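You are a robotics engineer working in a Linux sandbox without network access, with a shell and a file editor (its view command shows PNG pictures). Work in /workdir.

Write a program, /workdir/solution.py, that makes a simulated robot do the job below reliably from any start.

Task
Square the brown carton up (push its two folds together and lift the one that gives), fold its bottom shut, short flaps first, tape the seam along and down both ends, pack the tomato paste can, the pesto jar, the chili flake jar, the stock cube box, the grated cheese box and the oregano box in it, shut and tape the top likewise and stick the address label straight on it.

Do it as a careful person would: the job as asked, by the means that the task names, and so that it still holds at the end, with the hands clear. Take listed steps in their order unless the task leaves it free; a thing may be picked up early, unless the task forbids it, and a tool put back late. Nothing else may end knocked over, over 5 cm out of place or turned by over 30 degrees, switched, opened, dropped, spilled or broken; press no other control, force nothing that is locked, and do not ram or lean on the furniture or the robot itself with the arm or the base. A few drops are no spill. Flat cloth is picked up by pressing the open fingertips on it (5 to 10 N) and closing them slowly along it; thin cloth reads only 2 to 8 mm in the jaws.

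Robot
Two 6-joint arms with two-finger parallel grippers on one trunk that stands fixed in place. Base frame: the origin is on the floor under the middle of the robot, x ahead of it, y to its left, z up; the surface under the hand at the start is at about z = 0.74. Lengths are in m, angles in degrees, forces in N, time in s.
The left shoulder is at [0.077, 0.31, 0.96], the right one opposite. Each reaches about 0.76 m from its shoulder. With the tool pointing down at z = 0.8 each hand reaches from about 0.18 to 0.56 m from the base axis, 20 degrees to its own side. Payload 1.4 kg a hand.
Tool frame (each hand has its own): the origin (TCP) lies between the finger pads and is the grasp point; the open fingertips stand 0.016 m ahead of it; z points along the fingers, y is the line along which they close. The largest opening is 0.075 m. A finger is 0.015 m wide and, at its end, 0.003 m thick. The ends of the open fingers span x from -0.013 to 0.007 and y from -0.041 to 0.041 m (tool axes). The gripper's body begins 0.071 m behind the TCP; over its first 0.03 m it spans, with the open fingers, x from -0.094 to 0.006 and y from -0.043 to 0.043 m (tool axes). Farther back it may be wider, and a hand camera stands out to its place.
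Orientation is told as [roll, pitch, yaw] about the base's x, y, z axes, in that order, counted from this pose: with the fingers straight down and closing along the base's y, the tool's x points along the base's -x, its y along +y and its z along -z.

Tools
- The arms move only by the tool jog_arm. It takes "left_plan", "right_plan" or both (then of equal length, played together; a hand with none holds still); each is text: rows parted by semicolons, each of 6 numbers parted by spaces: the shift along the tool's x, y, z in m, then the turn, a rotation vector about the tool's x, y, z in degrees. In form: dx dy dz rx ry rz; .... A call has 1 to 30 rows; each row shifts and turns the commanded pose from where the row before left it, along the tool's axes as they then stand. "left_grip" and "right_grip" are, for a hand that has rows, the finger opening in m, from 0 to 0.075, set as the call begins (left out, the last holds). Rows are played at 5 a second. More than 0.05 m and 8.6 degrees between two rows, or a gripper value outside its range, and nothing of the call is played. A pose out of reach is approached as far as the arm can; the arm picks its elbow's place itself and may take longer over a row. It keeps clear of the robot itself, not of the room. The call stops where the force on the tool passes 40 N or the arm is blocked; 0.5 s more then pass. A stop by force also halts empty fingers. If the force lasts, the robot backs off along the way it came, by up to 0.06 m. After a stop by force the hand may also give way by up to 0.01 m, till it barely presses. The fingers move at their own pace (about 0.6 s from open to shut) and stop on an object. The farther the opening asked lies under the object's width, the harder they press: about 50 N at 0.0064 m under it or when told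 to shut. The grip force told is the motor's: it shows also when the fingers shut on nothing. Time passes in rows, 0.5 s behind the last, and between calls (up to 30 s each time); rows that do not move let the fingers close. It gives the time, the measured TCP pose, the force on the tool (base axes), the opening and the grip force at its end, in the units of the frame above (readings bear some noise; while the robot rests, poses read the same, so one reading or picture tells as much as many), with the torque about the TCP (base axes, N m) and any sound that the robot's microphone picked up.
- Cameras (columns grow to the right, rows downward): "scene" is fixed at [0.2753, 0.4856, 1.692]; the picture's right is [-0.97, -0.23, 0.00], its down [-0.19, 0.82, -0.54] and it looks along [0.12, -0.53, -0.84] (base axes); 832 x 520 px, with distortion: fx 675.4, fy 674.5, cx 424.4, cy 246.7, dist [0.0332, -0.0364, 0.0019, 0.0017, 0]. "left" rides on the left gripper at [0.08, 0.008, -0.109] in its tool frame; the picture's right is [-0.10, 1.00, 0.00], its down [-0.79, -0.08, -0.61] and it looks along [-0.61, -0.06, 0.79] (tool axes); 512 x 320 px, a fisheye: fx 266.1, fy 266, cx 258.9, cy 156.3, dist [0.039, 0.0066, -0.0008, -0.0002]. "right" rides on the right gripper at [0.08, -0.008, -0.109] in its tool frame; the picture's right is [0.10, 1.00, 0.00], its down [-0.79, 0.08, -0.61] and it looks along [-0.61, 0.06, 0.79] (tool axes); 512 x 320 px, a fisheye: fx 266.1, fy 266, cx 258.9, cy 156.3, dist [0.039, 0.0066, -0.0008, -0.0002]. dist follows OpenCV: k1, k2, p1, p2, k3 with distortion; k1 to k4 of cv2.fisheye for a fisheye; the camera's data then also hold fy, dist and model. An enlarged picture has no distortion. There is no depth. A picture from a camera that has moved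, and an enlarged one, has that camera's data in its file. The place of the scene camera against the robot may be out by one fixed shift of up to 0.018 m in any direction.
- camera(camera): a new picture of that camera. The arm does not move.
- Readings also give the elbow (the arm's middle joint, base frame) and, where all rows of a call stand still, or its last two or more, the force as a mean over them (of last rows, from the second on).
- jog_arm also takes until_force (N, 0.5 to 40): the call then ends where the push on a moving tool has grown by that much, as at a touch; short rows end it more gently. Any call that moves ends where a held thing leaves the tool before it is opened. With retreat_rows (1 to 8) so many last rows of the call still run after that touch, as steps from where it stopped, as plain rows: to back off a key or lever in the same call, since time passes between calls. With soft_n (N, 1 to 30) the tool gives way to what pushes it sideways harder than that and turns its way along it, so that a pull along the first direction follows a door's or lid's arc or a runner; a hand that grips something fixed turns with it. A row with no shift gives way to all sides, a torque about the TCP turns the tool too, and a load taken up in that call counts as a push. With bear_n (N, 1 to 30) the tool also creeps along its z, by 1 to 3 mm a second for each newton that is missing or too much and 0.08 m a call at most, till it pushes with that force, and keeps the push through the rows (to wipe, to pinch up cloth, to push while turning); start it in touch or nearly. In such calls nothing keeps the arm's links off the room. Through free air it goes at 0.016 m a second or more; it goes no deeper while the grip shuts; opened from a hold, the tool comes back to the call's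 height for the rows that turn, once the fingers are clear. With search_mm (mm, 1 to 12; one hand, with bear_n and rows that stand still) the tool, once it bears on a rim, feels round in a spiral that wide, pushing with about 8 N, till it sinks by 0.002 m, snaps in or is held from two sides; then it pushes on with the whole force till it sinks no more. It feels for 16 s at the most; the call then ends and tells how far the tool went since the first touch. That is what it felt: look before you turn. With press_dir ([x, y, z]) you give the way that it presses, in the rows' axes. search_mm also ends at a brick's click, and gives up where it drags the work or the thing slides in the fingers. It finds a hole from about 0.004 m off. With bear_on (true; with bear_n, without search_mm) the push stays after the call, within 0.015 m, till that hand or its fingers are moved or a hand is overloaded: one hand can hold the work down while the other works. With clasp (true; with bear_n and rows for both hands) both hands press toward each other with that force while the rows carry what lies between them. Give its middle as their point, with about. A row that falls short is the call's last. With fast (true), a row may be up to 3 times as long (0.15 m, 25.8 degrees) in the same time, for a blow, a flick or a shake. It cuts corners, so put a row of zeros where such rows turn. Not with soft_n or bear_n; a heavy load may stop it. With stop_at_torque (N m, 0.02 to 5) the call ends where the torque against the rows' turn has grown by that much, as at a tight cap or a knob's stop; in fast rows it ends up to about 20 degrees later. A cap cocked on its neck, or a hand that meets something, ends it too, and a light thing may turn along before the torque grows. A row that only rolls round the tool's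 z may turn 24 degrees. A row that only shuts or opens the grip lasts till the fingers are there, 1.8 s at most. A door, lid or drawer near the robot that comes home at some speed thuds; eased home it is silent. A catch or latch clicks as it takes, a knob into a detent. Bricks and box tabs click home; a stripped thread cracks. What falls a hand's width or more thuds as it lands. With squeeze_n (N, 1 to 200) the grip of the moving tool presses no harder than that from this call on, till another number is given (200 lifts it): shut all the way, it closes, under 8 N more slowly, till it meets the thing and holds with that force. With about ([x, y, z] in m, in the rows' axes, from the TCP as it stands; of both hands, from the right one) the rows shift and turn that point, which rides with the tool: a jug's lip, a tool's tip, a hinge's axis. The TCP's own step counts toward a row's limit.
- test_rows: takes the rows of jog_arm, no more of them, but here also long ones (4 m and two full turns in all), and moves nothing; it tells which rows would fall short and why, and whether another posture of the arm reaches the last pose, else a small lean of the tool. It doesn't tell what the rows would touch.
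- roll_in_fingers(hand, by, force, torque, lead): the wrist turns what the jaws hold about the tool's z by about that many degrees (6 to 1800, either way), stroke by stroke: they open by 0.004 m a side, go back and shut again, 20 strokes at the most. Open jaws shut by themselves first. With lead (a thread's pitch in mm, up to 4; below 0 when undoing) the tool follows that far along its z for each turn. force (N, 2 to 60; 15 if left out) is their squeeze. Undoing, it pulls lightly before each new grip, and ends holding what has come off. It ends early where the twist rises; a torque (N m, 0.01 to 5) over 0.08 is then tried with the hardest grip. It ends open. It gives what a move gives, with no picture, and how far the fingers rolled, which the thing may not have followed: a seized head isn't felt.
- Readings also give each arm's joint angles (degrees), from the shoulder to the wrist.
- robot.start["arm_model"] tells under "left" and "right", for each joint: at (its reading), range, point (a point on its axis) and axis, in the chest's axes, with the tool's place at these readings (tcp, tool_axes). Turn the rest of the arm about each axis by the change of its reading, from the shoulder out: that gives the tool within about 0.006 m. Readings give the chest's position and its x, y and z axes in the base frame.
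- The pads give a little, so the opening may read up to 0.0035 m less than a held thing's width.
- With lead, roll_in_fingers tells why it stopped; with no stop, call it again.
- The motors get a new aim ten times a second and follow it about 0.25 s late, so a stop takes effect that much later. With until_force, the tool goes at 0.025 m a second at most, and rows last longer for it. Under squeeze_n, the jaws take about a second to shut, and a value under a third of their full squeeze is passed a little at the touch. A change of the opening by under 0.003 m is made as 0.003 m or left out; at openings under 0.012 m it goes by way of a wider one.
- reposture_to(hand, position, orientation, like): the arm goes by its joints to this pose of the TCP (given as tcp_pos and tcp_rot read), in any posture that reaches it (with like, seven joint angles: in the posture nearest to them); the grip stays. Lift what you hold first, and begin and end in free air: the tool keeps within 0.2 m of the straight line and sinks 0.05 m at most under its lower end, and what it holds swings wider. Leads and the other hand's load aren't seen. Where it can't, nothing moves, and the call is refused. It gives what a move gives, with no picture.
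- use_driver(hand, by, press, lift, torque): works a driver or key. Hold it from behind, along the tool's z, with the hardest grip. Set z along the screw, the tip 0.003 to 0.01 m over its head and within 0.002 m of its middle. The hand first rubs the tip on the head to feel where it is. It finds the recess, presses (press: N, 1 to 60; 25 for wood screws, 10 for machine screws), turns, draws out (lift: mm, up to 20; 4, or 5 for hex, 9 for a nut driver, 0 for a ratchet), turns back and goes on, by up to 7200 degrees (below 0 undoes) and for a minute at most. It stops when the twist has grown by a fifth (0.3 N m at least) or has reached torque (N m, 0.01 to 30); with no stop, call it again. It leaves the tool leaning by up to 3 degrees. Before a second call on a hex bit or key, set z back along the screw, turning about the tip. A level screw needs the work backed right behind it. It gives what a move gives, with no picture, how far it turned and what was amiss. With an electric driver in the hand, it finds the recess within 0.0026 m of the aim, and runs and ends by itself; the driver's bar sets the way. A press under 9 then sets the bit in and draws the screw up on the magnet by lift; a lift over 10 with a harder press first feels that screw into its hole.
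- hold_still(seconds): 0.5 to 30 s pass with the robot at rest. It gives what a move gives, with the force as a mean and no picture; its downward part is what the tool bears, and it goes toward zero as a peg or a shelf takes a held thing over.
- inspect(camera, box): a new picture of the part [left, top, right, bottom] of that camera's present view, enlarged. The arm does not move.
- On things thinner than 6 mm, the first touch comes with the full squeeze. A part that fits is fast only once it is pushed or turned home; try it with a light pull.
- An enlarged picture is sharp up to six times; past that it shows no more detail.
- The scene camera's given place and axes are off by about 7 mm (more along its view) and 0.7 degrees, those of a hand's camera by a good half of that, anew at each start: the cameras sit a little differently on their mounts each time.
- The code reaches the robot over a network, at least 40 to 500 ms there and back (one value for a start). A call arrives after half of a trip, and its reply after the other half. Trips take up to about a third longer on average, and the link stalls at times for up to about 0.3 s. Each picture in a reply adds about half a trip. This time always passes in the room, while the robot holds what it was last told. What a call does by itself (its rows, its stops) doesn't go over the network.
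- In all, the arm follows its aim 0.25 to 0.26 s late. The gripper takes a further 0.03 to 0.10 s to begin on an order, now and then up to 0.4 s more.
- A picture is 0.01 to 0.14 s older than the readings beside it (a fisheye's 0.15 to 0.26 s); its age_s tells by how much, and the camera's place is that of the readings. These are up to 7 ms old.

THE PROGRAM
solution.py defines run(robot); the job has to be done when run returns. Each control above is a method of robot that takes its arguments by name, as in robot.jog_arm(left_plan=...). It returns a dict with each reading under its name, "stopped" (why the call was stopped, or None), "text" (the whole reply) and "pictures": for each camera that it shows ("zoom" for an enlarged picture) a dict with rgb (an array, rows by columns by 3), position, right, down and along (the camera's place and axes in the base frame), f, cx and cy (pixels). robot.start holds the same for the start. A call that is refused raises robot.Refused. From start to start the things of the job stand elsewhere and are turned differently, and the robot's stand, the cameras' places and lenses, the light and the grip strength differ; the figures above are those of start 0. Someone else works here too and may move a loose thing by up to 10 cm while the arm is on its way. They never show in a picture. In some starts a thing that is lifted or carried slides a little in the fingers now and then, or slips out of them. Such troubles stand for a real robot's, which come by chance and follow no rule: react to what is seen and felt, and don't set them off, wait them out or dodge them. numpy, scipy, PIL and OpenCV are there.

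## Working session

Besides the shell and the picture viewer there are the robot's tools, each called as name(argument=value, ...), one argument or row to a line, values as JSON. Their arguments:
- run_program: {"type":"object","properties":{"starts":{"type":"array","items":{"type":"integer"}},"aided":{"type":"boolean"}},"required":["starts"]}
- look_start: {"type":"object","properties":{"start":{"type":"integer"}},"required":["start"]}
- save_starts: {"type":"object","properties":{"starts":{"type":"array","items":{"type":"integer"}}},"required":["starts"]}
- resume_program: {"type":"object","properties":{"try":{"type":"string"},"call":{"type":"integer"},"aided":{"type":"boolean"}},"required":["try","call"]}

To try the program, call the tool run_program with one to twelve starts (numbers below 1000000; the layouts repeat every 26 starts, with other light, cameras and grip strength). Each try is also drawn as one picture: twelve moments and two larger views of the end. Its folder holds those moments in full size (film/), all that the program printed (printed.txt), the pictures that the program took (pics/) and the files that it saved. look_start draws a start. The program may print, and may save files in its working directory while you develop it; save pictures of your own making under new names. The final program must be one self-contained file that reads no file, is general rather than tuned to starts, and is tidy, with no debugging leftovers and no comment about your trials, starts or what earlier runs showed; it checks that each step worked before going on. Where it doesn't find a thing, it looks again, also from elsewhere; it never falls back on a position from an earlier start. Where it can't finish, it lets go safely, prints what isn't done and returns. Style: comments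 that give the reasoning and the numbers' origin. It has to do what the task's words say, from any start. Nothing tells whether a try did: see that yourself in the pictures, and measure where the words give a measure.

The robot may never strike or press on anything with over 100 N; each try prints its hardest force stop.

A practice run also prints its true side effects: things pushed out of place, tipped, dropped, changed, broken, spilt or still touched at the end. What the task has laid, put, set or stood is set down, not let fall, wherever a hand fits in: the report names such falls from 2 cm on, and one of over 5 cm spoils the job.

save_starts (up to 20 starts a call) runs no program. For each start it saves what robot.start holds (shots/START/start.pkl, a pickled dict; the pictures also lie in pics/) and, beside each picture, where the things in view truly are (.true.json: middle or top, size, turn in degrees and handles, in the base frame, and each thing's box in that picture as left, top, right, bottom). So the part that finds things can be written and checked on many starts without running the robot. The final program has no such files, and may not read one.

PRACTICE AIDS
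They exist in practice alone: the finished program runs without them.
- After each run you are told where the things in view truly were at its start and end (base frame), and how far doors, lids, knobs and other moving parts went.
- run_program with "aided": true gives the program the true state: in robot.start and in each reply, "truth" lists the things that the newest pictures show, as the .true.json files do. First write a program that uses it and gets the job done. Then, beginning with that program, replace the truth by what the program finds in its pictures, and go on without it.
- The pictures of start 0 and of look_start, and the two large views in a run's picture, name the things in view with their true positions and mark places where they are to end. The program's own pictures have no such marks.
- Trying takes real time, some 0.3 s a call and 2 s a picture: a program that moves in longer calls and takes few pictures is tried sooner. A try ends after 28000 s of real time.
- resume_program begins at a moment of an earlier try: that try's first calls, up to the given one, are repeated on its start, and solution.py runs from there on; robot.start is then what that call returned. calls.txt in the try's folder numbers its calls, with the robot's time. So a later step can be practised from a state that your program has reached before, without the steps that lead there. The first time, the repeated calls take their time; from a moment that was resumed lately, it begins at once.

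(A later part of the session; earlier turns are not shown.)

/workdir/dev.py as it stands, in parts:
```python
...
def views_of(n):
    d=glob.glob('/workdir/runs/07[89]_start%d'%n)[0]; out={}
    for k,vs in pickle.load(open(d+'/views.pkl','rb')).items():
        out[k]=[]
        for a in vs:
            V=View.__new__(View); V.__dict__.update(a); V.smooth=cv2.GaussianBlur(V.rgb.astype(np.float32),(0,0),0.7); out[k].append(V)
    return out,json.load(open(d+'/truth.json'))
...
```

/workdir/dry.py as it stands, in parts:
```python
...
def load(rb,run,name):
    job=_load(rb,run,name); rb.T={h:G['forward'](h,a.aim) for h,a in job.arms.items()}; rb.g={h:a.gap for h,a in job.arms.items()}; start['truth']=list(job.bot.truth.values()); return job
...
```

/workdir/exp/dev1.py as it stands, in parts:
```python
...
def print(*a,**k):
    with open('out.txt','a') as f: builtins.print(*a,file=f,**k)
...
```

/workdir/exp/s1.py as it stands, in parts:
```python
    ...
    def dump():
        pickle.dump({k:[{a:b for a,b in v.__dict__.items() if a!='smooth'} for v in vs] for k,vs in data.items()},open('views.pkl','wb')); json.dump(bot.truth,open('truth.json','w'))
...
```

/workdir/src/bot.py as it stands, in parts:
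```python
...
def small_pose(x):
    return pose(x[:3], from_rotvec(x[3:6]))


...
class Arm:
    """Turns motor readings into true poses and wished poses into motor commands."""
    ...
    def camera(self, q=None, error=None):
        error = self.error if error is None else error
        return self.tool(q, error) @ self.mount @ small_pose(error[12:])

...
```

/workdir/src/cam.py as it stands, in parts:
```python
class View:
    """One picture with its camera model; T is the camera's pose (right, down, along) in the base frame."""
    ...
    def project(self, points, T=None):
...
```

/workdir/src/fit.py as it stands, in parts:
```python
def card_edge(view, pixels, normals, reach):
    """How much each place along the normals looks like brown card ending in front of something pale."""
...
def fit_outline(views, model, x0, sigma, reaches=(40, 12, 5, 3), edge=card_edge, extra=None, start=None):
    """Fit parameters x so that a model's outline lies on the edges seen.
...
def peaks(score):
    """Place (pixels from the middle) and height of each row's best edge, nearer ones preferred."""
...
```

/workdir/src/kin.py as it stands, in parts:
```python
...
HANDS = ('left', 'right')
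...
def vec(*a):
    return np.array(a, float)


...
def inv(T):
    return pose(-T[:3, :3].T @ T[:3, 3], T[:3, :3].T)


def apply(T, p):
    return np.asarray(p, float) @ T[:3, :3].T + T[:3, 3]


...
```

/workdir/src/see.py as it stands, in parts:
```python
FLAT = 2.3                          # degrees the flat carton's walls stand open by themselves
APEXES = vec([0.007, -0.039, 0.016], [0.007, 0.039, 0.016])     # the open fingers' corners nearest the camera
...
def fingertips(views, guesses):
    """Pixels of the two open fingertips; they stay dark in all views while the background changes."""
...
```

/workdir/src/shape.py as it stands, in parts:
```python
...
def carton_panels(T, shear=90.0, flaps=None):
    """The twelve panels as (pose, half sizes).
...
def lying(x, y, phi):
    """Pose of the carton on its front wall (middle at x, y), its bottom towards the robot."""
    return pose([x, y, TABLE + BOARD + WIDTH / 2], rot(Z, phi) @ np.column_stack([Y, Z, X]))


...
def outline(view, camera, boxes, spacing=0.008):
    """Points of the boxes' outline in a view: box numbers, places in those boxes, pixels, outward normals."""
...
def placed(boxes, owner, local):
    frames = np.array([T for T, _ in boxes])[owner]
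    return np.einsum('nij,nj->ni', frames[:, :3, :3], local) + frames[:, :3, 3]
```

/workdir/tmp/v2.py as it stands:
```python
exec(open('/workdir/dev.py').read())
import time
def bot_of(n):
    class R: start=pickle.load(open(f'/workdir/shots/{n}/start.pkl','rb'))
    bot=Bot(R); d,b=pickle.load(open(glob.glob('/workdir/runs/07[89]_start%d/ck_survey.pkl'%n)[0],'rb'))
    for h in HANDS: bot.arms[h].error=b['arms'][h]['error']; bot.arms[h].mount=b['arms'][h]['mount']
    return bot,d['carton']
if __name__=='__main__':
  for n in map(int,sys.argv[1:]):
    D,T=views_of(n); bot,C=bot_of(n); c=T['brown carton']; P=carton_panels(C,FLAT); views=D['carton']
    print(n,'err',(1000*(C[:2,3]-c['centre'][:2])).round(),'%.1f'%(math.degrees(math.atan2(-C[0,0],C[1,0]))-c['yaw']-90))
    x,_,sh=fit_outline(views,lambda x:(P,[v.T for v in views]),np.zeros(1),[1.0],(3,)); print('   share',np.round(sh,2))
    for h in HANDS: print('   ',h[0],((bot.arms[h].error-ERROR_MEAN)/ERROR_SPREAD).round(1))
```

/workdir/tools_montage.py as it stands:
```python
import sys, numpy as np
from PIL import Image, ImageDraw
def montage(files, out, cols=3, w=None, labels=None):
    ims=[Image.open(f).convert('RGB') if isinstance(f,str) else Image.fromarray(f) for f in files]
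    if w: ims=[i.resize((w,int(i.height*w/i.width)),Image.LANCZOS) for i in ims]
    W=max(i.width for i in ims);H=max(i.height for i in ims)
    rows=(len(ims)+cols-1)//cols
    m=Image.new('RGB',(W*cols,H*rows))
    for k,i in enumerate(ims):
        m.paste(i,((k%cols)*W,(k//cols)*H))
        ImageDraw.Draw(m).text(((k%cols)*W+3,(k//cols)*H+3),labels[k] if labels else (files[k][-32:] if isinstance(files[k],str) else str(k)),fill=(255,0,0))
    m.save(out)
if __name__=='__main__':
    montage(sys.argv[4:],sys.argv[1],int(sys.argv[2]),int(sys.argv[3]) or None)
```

```bash
cd /workdir && cat > tmp/v3.py <<'E'
exec(open('/workdir/tmp/v2.py').read().split("if __name__")[0])
out={}
for n in map(int,sys.argv[2:]):
    D,T=views_of(n); bot,C=bot_of(n); c=T['brown carton']; views=D['carton']; P=carton_panels(C,FLAT)
    true=lying(*c['centre'][:2],c['yaw']+90); M=true@inv(C)
    x,_,sh=fit_outline(views,lambda x:(P,[v.T for v in views]),np.zeros(1),[1.0],(3,))
    obs=[]
    for v in views:
        o,l,px,nr=outline(v,v.T,P,0.01); off,st=peaks(card_edge(v,px,nr,3)); k=(st>0.12)&(np.abs(off)<1.8)
        obs.append((v.hand,v.q,apply(M,placed(P,o,l))[k],(px+off[:,None]*nr)[k],nr[k],{a:b for a,b in v.__dict__.items() if a not in('rgb','smooth','hidden')}))
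    own={h:[v for v in views if v.hand==h] for h in HANDS}
    tips={h:fingertips(own[h],own[h][0].project(APEXES,bot.arms[h].mount)) for h in HANDS}
    out[n]=(obs,tips,{h:bot.arms[h].mount for h in HANDS},{h:bot.arms[h].error for h in HANDS},M)
pickle.dump(out,open(sys.argv[1],'wb'))
E
python3 tmp/v3.py tmp/obs.pkl 0 1 2 3 4 5 6 8 9 10 11 12 13 15 16 17 18 19 20 21 22
cat > tmp/v4.py <<'E'
exec(open('/workdir/dev.py').read())
O=pickle.load(open('tmp/obs.pkl','rb'))
S=vec(2,2,2,3,3,3,.015,.015,.01,1.5,1.5,.01,.005,.005,.005,.6,.6,.6); E={h:[] for h in HANDS}; rms=[]
for n,(obs,tips,mounts,errs,M) in O.items():
    for h in HANDS:
        A=Arm.__new__(Arm); A.hand=h; A.mount=mounts[h]; ob=[]
        for o in obs:
            if o[0]==h: V=View.__new__(View); V.__dict__.update(o[5]); ob.append((V,)+o[1:5])
        def pix(e): return np.concatenate([((V.project(p,A.camera(q,e))-px)*nr).sum(1) for V,q,p,px,nr in ob])
        def f(u): e=S*u; return np.r_[u,pix(e)/1.5,(ob[0][0].project(APEXES,A.mount@small_pose(e[12:]))-tips[h]).ravel()/0.7]
        e=S*least_squares(f,errs[h]/S).x; E[h].append(e)
        r0=np.concatenate([((V.project(apply(inv(M),p),A.camera(q,errs[h]))-px)*nr).sum(1) for V,q,p,px,nr in ob]); rms.append((r0.std(),pix(e).std()))
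k=vec(1,1,1,1,1,1,1e3,1e3,1e3,1,1,1,1e3,1e3,1e3,1,1,1)
np.set_printoptions(precision=1)
for h in HANDS: e=np.array(E[h])*k; print(h,'mean',e.mean(0)); print(h,'std ',e.std(0))
print('corr',np.array([np.corrcoef(np.array(E['left'])[:,i],np.array(E['right'])[:,i])[0,1] for i in range(18)]))
print('rms*10',np.mean(rms,0)*10)
for i,n in enumerate(O):
    if n in (1,3,4,20,21): print(n,(E['left'][i]*k)[[0,1,2,6,7,8,9,10]],(E['right'][i]*k)[[0,1,2,6,7,8,9,10]])
for s in (0,4,20):
    st=pickle.load(open(f'shots/{s}/start.pkl','rb')); print(st['chest position'],st['chest axes'])
E
python3 tmp/v4.py
```

```text
left mean [-0.1  0.2 -0.3  1.2  0.1 -0.3  5.   1.5  0.2 -0.  -0.3  0.   0.5 -1.   1.  -0.3  0.2  0. ]
left std  [ 0.4  0.7  0.5  2.5  1.   2.2 11.1  4.   3.3  0.3  0.5  0.   2.2  3.   3.7  0.3  0.2  0.2]
right mean [-0.2  0.2 -0.2  0.5 -0.3  0.   3.1  0.8  2.4 -0.  -0.4 -0.   0.4 -2.8  2.  -0.3 -0.  -0.1]
right std  [ 0.6  0.5  0.5  2.8  1.3  2.  11.6  3.8  3.1  0.3  0.4  0.   2.4  2.2  3.5  0.3  0.2  0.2]
corr [-0.   0.4 -0.3 -0.1  0.4  0.1 -0.2  0.4 -0.1  0.1  0.3  0.  -0.  -0.2  0.1  0.3 -0.4 -0.2]
rms*10 [5. 4.]
1 [-0.4 -0.  -0.2 -7.8 -0.5  4.1  0.1  0.1] [  0.4   0.6  -0.  -16.5  -5.9   6.3   0.1  -0.6]
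3 [ -0.1  -0.3  -0.5 -10.9  -5.1   0.3  -0.1  -0.1] [  0.4   0.4  -1.5 -11.1  -3.8   2.    0.1  -0.1]
4 [ -0.2   1.2  -0.4 -12.6  -4.3   6.8  -0.5  -0.7] [-0.2  1.9 -0.7 25.  -4.  -0.8  1.  -1.3]
20 [ -0.9  -1.2   0.1 -10.2   1.7  -0.7   0.    0.4] [ 0.2 -0.5  0.4 30.4 -0.8 -0.3  0.1  0.4]
21 [ 0.2 -0.9  0.3  9.3  4.9  0.8  0.3  0.1] [ -1.4  -0.5  -0.4 -13.4   3.8   4.9   0.1   0.5]
[-0.0002, -0.0, 0.96] [[1.0, 0.0, 0.0], [0.0, 1.0, 0.0], [0.0, 0.0, 1.0]]
[0.0001, 0.0001, 0.96] [[1.0, 0.0, 0.0], [0.0, 1.0, 0.0], [0.0, 0.0, 1.0]]
[-0.0001, -0.0001, 0.9598] [[1.0, 0.0004, 0.0], [-0.0004, 1.0, 0.0], [0.0, 0.0, 1.0]]
```

```bash
cd /workdir && ls && wc -l src/*.py exp/{dev1,g1,h3,h4,s1,f8}.py && cat mk.sh
```

```text
dev.py
dry.py
exp
last.sh
mk.sh
mk0.sh
off.py
pics
runs
shots
show.sh
solution.py
src
start0
tmp
tools_montage.py
   97 src/body.py
  273 src/bot.py
   81 src/cam.py
   82 src/fit.py
  274 src/job.py
  171 src/kin.py
   10 src/label.py
  117 src/plan.py
  161 src/see.py
   85 src/shape.py
  170 src/tape.py
  101 exp/dev1.py
  174 exp/g1.py
   18 exp/h3.py
   25 exp/h4.py
   23 exp/s1.py
   11 exp/f8.py
 1873 total
#!/bin/bash
cd /workdir; cat src/{kin,cam,shape,fit,body,bot,see,plan,job,tape,label}.py "$@" > solution.py
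```

```bash
cd /workdir && cat src/kin.py src/cam.py src/shape.py src/fit.py
```

```text
import functools
import itertools
import math
import numpy as np
import cv2
from scipy.spatial.transform import Rotation
from scipy.optimize import least_squares, minimize
from scipy.spatial.distance import cdist

X, Y, Z = np.eye(3)
DOWN = np.diag([-1.0, 1.0, -1.0])      # tool axes with the fingers straight down
HANDS = ('left', 'right')
LEFT, RIGHT = HANDS
SIDE = {LEFT: 1.0, RIGHT: -1.0}
OTHER = {LEFT: RIGHT, RIGHT: LEFT}


def vec(*a):
    return np.array(a, float)


def unit(v):
    v = np.asarray(v, float)
    return v / np.linalg.norm(v, axis=-1, keepdims=True)


def rot(axis, deg):
    return from_rotvec(unit(axis) * deg)


def rotvec(R):
    return np.degrees(cv2.Rodrigues(np.ascontiguousarray(R))[0][:, 0])


def from_rotvec(v):
    return cv2.Rodrigues(np.radians(np.asarray(v, float)))[0]


def wrap(deg, period=360.0):
    return (deg + period / 2) % period - period / 2


def pose(p, R=None):
    T = np.eye(4)
    T[:3, 3] = p
    if R is not None:
        T[:3, :3] = R
    return T


def inv(T):
    return pose(-T[:3, :3].T @ T[:3, 3], T[:3, :3].T)


def apply(T, p):
    return np.asarray(p, float) @ T[:3, :3].T + T[:3, 3]


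def shifted(T, d):
    return pose(T[:3, 3] + np.asarray(d, float), T[:3, :3])


def turned(T, axis, deg, about):
    R = rot(axis, deg)
    return pose(R @ (T[:3, 3] - about) + about, R @ T[:3, :3])


def axes(z, x=None, y=None):
    """Tool axes from the finger direction z and, roughly, the tool's x or y."""
    z = unit(z)
    if x is None:
        x = np.cross(y, z)
    x = unit(x - z * np.dot(x, z))
    return np.column_stack([x, np.cross(z, x), z])


def rpy_to_axes(rpy):
    return Rotation.from_euler('xyz', rpy, degrees=True).as_matrix() @ DOWN


def axes_to_rpy(R):
    return Rotation.from_matrix(R @ DOWN.T).as_euler('xyz', degrees=True)


def blend(A, B, s):
    return pose(A[:3, 3] + s * (B[:3, 3] - A[:3, 3]),
                A[:3, :3] @ from_rotvec(s * rotvec(A[:3, :3].T @ B[:3, :3])))


# Arm geometry: robot.start["arm_model"] unwound to the readings (0, 0, 90, 0, 90, 0), base frame.
Q_ZERO = vec(0, 0, 90, 0, 90, 0)
Q_LOW = vec(-148, -88, 2, -88, 2, -118)
Q_HIGH = vec(173, 118, 175, 88, 178, 118)
UPPER_ARM, FOREARM, FOREARM_BEND = 0.264, math.hypot(0.245, 0.06), math.atan2(0.06, 0.245)
WRIST_LINK = 0.074
WRIST_IN_TOOL = vec(-0.044, 0, -0.1664)


def joint_lines(hand):
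    s = SIDE[hand]
    y = 0.3 * s
    points = np.array([[0.06, y, 0.919], [0.08, y, 0.96], [0.08, y, 1.224], [0.325, y, 1.284],
                       [0.399, y, 1.284], [0.399, y, 1.284]])
    return points, np.array([-s * Z, Y, Y, Y, s * Z, -s * X])


def link_frames(hand, q):
    """How each of the six links has moved from the zero posture, and the tool's pose."""
    points, dirs = joint_lines(hand)
    T, frames = np.eye(4), []
    for p, a, dq in zip(points, dirs, np.asarray(q, float) - Q_ZERO):
        R = from_rotvec(a * dq)
        T = T @ pose(p - R @ p, R)
        frames.append(T)
    return frames, T @ pose([0.5654, 0.3 * SIDE[hand], 1.24], np.column_stack([-Z, Y, X]))


def forward(hand, q):
    return link_frames(hand, q)[1]


def inverse(hand, T):
    """Joint angles (elbow up) that put the tool at T, or at each of many; too far bends the elbow backward."""
    s, R = SIDE[hand], T[..., :3, :3]
    x, y, z = np.moveaxis(R @ WRIST_IN_TOOL + T[..., :3, 3] - (0.06, 0.3 * s, 0.96), -1, 0)
    heading = np.arctan2(y, x)
    c, n = np.cos(heading)[..., None], np.sin(heading)[..., None]
    out, across = c * R[..., 0, :] + n * R[..., 1, :], c * R[..., 1, :] - n * R[..., 0, :]
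    yaw = np.arctan2(across[..., 2], np.hypot(out[..., 2], R[..., 2, 2]))
    pitch = np.arctan2(-R[..., 2, 2], out[..., 2])
    a = np.hypot(x, y) - 0.02 - WRIST_LINK * np.cos(pitch)
    b = z + WRIST_LINK * np.sin(pitch)
    cos_elbow = (a * a + b * b - UPPER_ARM ** 2 - FOREARM ** 2) / (2 * UPPER_ARM * FOREARM)
    elbow = np.arccos(np.minimum(np.maximum(cos_elbow, -1), 1)) - np.sqrt(2 * np.maximum(cos_elbow - 1, 0))
    lean = np.arctan2(a, b) - np.arctan2(FOREARM * np.sin(elbow), UPPER_ARM + FOREARM * np.cos(elbow))
    elbow = elbow + FOREARM_BEND
    up = np.sin(pitch)[..., None] * out + np.cos(pitch)[..., None] * R[..., 2, :]
    return np.degrees(np.array([-s * heading, lean, elbow, wrap(pitch - lean - elbow + math.pi / 2, 2 * math.pi),
                                math.pi / 2 + s * yaw, -s * np.arctan2(up[..., 1], -up[..., 0])]).T)


def joint_margin(q):
    """Degrees left to the nearest joint limit; each 2 mm that the arm can still stretch count as one."""
    bend = np.radians(q[..., 2]) - FOREARM_BEND
    stretch = np.sign(bend) * (UPPER_ARM + FOREARM) * (1 - np.cos(bend / 2))
    return np.minimum(np.minimum(q - Q_LOW, Q_HIGH - q).min(-1), 500 * stretch - 1)


def joint_axes(hand, frames):
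    """A point on each joint's axis and its direction, for links that stand at frames."""
    points, dirs = joint_lines(hand)
    F = np.array(frames)
    return np.einsum('nij,nj->ni', F[:, :3, :3], points) + F[:, :3, 3], np.einsum('nij,nj->ni', F[:, :3, :3], dirs)


def jacobian(hand, q, point):
    """Rows: speed of a point that rides with the tool, then the tool's turning speed, per joint (rad)."""
    points, dirs = joint_axes(hand, link_frames(hand, q)[0])
    return np.vstack([np.cross(dirs, point - points).T, dirs.T])


def weight_torques(hand, q):
    """Torque of the arm's own weight about each joint (N m), from rough link masses."""
    frames = link_frames(hand, q)[0]
    points, dirs = joint_axes(hand, frames)
    y = 0.3 * SIDE[hand]
    masses = vec(0, 1.4, 1.0, 0.45, 0.4, 0.7)
    centres = ([0, y, 0], [0.08, y, 1.09], [0.2, y, 1.275], [0.385, y, 1.3], [0.41, y, 1.284], [0.47, y, 1.275])
    moments = np.array([m * apply(F, c) for m, F, c in zip(masses, frames, centres)])
    levers = np.cumsum(moments[::-1], 0)[::-1] - np.cumsum(masses[::-1])[::-1, None] * points
    return -9.81 * (dirs[:, 0] * levers[:, 1] - dirs[:, 1] * levers[:, 0])


class View:
    """One picture with its camera model; T is the camera's pose (right, down, along) in the base frame."""

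    def __init__(self, pic):
        self.rgb = np.ascontiguousarray(pic['rgb'])
        self.smooth = cv2.GaussianBlur(self.rgb.astype(np.float32), (0, 0), 0.7)
        self.h, self.w = self.rgb.shape[:2]
        U, _, Vt = np.linalg.svd(np.column_stack([pic['right'], pic['down'], pic['along']]))
        self.T = pose(pic['position'], U @ Vt)
        self.f = vec(pic['f'], pic.get('fy', pic['f']))
        self.c = vec(pic['cx'], pic['cy'])
        self.hidden = np.zeros((self.h, self.w), np.uint8)
        self.model = pic.get('model')
        self.dist = np.asarray(pic.get('dist', np.zeros(5)), float)

    def _distort(self, xy):
        if self.model != 'radial':
            return xy
        k1, k2, p1, p2, k3 = self.dist
        x, y = xy[..., 0], xy[..., 1]
        r2 = np.minimum(x * x + y * y, 1.2)
        k = 1 + r2 * (k1 + r2 * (k2 + r2 * k3))
        return np.stack([x * k + 2 * p1 * x * y + p2 * (r2 + 2 * x * x),
                         y * k + p1 * (r2 + 2 * y * y) + 2 * p2 * x * y], -1)

    def _bend(self, angle):
        a2 = angle * angle
        k = self.dist
        return 1 + a2 * (k[0] + a2 * (k[1] + a2 * (k[2] + a2 * k[3])))

    def project(self, points, T=None):
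        p = apply(inv(self.T if T is None else T), points)
        if self.model == 'fisheye':
            r = np.maximum(np.hypot(p[..., 0], p[..., 1]), 1e-9)
            angle = np.minimum(np.arctan2(r, p[..., 2]), 1.8)
            xy = p[..., :2] * (angle * self._bend(angle) / r)[..., None]
        else:
            xy = self._distort(p[..., :2] / np.maximum(p[..., 2:], 1e-3))
        return xy * self.f + self.c

    def rays(self, pixels, T=None):
        seen = (np.asarray(pixels, float) - self.c) / self.f
        if self.model == 'fisheye':
            r = np.maximum(np.linalg.norm(seen, axis=-1), 1e-9)
            angle = r
            for _ in range(8):
                angle = r / self._bend(angle)
            d = np.concatenate([seen * (np.sin(angle) / r)[..., None], np.cos(angle)[..., None]], -1)
        else:
            xy = seen
            for _ in range(8):
                xy = xy + seen - self._distort(xy)
            d = unit(np.concatenate([xy, np.ones_like(xy[..., :1])], -1))
        return d @ (self.T if T is None else T)[:3, :3].T

    def on_plane(self, pixels, height):
        d = self.rays(pixels)
        return self.T[:3, 3] + d * ((height - self.T[2, 3]) / d[..., 2])[..., None]

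    def inside(self, pixels, border=0):
        u, v = pixels[..., 0], pixels[..., 1]
        return (u >= border) & (v >= border) & (u <= self.w - 1 - border) & (v <= self.h - 1 - border)

    def sample(self, pixels, image=None):
        m = np.asarray(pixels, np.float32)
        return cv2.remap(self.rgb if image is None else image, m[..., 0], m[..., 1], cv2.INTER_LINEAR)

    def hide(self, balls):
        """Mark the pixels that these balls (the robot) may cover."""
        local = apply(inv(self.T), balls[:, :3])
        distance = np.linalg.norm(local, axis=1)
        seen = (local[:, 2] > 0.3 * distance) & (distance > balls[:, 3] + 0.06)
        for p, r, d in zip(self.project(balls[seen, :3]), balls[seen, 3], distance[seen]):
            cv2.circle(self.hidden, (int(p[0]), int(p[1])), int(self.f[0] * (r + 0.007) / d), 1, -1)

    def visible(self, pixels):
        u = np.clip(pixels[..., 0], 0, self.w - 1).astype(int)
        v = np.clip(pixels[..., 1], 0, self.h - 1).astype(int)
        return self.inside(pixels, 2) & (self.hidden[v, u] == 0)


# The carton, between its creases: length, width, height, flap length, board thickness.
LENGTH, WIDTH, HEIGHT, FLAP, BOARD = 0.24, 0.17, 0.101, 0.085, 0.0035
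TABLE = 0.74
WALLS = ('front', 'left', 'back', 'right')


def carton_panels(T, shear=90.0, flaps=None):
    """The twelve panels as (pose, half sizes).

    T is the middle of the squared carton: x along it to the left wall, y from the front wall to the
    back wall, z from the bottom to the top.  flaps maps (wall, -1 bottom or +1 top) to degrees folded in.
    """
    a = math.radians(shear)
    lean = WIDTH * vec(-math.cos(a), math.sin(a), 0)
    left, right = vec(LENGTH, -WIDTH, 0) / 2, vec(-LENGTH, -WIDTH, 0) / 2
    panels = []
    for wall, p, q in zip(WALLS, (right, left, left + lean, right + lean), (left, left + lean, right + lean, right)):
        span = np.linalg.norm(q - p)
        along = (q - p) / span
        inward = np.cross(Z, along)
        middle = (p + q) / 2 - inward * BOARD / 2
        half_height = HEIGHT / 2 - (BOARD if wall in ('left', 'right') else 0)
        panels.append((T @ pose(middle, np.column_stack([along, inward, Z])), vec(span / 2, BOARD / 2, half_height)))
        for end in (-1, 1):
            b = math.radians((flaps or {}).get((wall, end), 0.0))
            out = end * Z * math.cos(b) + inward * math.sin(b)
            frame = pose(middle + end * half_height * Z + out * FLAP / 2,
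                         np.column_stack([along, np.cross(out, along), out]))
            panels.append((T @ frame, vec(span / 2 - 0.003, BOARD / 2, FLAP / 2)))
    return panels


def lying(x, y, phi):
    """Pose of the carton on its front wall (middle at x, y), its bottom towards the robot."""
    return pose([x, y, TABLE + BOARD + WIDTH / 2], rot(Z, phi) @ np.column_stack([Y, Z, X]))


def ray_hits(origin, rays, boxes):
    """Distance along each ray to the first box (infinite where it meets none)."""
    nearest = np.full(len(rays), np.inf)
    for T, half in boxes:
        o = (origin - T[:3, 3]) @ T[:3, :3]
        d = rays @ T[:3, :3]
        d = np.where(np.abs(d) < 1e-9, 1e-9, d)
        t0, t1 = (-half - o) / d, (half - o) / d
        enter, leave = np.minimum(t0, t1).max(1), np.maximum(t0, t1).min(1)
        nearest = np.where((enter < leave) & (enter > 0), np.minimum(nearest, enter), nearest)
    return nearest


def outline(view, camera, boxes, spacing=0.008):
    """Points of the boxes' outline in a view: box numbers, places in those boxes, pixels, outward normals."""
    owner, local, step = [], [], []
    for i, (_, half) in enumerate(boxes):
        for k in range(3):
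            count = int(2 * half[k] / spacing)
            for s1, s2 in ((1, 1), (1, -1), (-1, 1), (-1, -1)) if count else ():
                p = np.tile(half * np.roll([0, s1, s2], k), (count, 1))
                p[:, k] = half[k] * ((np.arange(count) + 0.5) * 2 / count - 1)
                owner += [i] * count
                local.append(p)
                step.append(np.tile(np.eye(3)[k] * 1e-3, (count, 1)))
    owner, local, step = np.array(owner), np.vstack(local), np.vstack(step)
    world = placed(boxes, owner, local)
    pixels = view.project(world, camera)
    tangent = view.project(placed(boxes, owner, local + step), camera) - pixels
    keep = view.visible(pixels) & (np.linalg.norm(tangent, axis=1) > 0.1)
    owner, local, pixels, tangent = owner[keep], local[keep], pixels[keep], tangent[keep]
    normals = unit(tangent[:, ::-1] * [1, -1])

    def covered(offset):
        return np.isfinite(ray_hits(camera[:3, 3], view.rays(pixels + offset * normals, camera), boxes))

    # Slots a few pixels wide show nothing of the background, so the outside must be clear for some way.
    ahead, behind = covered(0.15), covered(-0.15)
    keep = (ahead != behind) & ~np.where(ahead, covered(-5), covered(5))
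    normals = np.where(ahead[:, None], -normals, normals)
    return owner[keep], local[keep], pixels[keep], normals[keep]


def placed(boxes, owner, local):
    frames = np.array([T for T, _ in boxes])[owner]
    return np.einsum('nij,nj->ni', frames[:, :3, :3], local) + frames[:, :3, 3]


def card_edge(view, pixels, normals, reach):
    """How much each place along the normals looks like brown card ending in front of something pale."""
    s = np.arange(-reach - 6, reach + 6.01, 0.5)
    places = pixels[:, None] + s[None, :, None] * normals[:, None]
    colour = np.log(view.sample(places, view.smooth) + 8)
    warm = colour[..., 0] - colour[..., 2]          # card reads 0.8 to 1.0, the table 0.2 to 0.35
    blue = np.exp(colour[..., 2])
    rise = (blue[:, 14:-10] - blue[:, 10:-14]) / blue[:, 16:-8]
    score = np.clip(rise, 0, 1) * (warm[:, :-24] > 0.58) * (warm[:, 18:-6] < 0.55)
    return score * view.visible(places[:, 12:-12])


def fit_outline(views, model, x0, sigma, reaches=(40, 12, 5, 3), edge=card_edge, extra=None, start=None):
    """Fit parameters x so that a model's outline lies on the edges seen.

    model(x) gives the boxes and a camera pose for each view; sigma is how far x may lie from x0;
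    extra(x) gives further misfits, in units of their errors.
    Returns x, its covariance and, per view, the share of outline points that found an edge.
    """
    x0, sigma = np.asarray(x0, float), np.asarray(sigma, float)
    x, rng = x0 if start is None else start, np.random.default_rng(0)
    for reach in reaches:
        boxes, cameras = model(x)
        seen = [outline(v, c, boxes) for v, c in zip(views, cameras)]
        if sum(len(s[0]) for s in seen) < 12:
            return x, np.diag(sigma ** 2), [0.0] * len(views)
        columns = []
        for step in np.diag(sigma * 0.01):
            moved, cameras = model(x + step)
            columns.append(np.concatenate([((v.project(placed(moved, o, p), c) - px) * n).sum(1)
                                           for v, c, (o, p, px, n) in zip(views, cameras, seen)]) * 100)
        J = np.column_stack(columns)
        score = np.vstack([edge(v, s[2], s[3], reach) for v, s in zip(views, seen) if len(s[0])])
        here = (x - x0) / sigma
        if reach > 15:
            x = x + sigma * vote(J, score, here, rng)
            continue
        offset, strength = peaks(score)
        found = strength > 0.12
        move, prior, pull = np.zeros(len(x)), np.eye(len(x)), -here
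        if extra:
            misfit = extra(x)
            K = np.column_stack([(extra(x + step) - misfit) * 100 for step in np.diag(sigma * 0.01)])
            prior, pull = prior + K.T @ K, pull - K.T @ misfit
        for scale in (reach / 2, reach / 4, max(reach / 8, 0.5)):
            weight = found / (1 + ((offset - J @ move) / scale) ** 2) ** 2
            # Neighbouring points share their errors, so each counts as if it were good to 2 pixels only.
            H = J.T @ (J * weight[:, None]) / 4 + prior
            move = np.linalg.solve(H, J.T @ (weight * offset) / 4 + pull)
        x = x + sigma * move
    good = found & (np.abs(offset - J @ move) < 1.5)
    parts = np.split(good, np.cumsum([len(s[0]) for s in seen])[:-1])
    return x, np.linalg.inv(H) * np.outer(sigma, sigma), [p.sum() / max(len(p), 1) for p in parts]


def peaks(score):
    """Place (pixels from the middle) and height of each row's best edge, nearer ones preferred."""
    middle = (score.shape[1] - 1) / 2
    i = np.argmax(score * (1 - 0.4 * np.abs(np.arange(score.shape[1]) - middle) / middle), 1)
    window = np.clip(i[:, None] + np.arange(-3, 4), 0, score.shape[1] - 1)
    near = np.take_along_axis(score, window, 1)
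    top = near.max(1)
    weight = np.maximum(near - 0.5 * top[:, None], 0) + 1e-9
    return ((window * weight).sum(1) / weight.sum(1) - middle) / 2, top


def vote(J, score, here, rng):
    """Coarse search: the step (in sigmas) that lays most outline points near an edge."""
    rows = np.arange(len(score))[::max(1, len(score) // 250)]
    middle = (score.shape[1] - 1) // 2
    hit = (score[rows] > 0.12).astype(np.float32)
    tries = rng.normal(size=(3000, J.shape[1])) - here
    for width, spread in ((14, 0.35), (8, 0.15), (4, 0.06), (2, 0.0)):
        soft = cv2.blur(cv2.dilate(hit, np.ones((1, 2 * width + 1))), (2 * width + 1, 1))
        soft[:, [0, -1]] = 0
        place = np.clip(np.rint(2 * tries @ J[rows].T).astype(int) + middle, 0, 2 * middle)
        merit = soft[np.arange(len(rows)), place].mean(1) - 0.003 * ((tries + here) ** 2).sum(1)
        best = tries[np.argsort(-merit)[:20]]
        tries = np.vstack([best, np.repeat(best, 60, 0) + spread * rng.normal(size=(1200, J.shape[1]))])
    return best[0]
```

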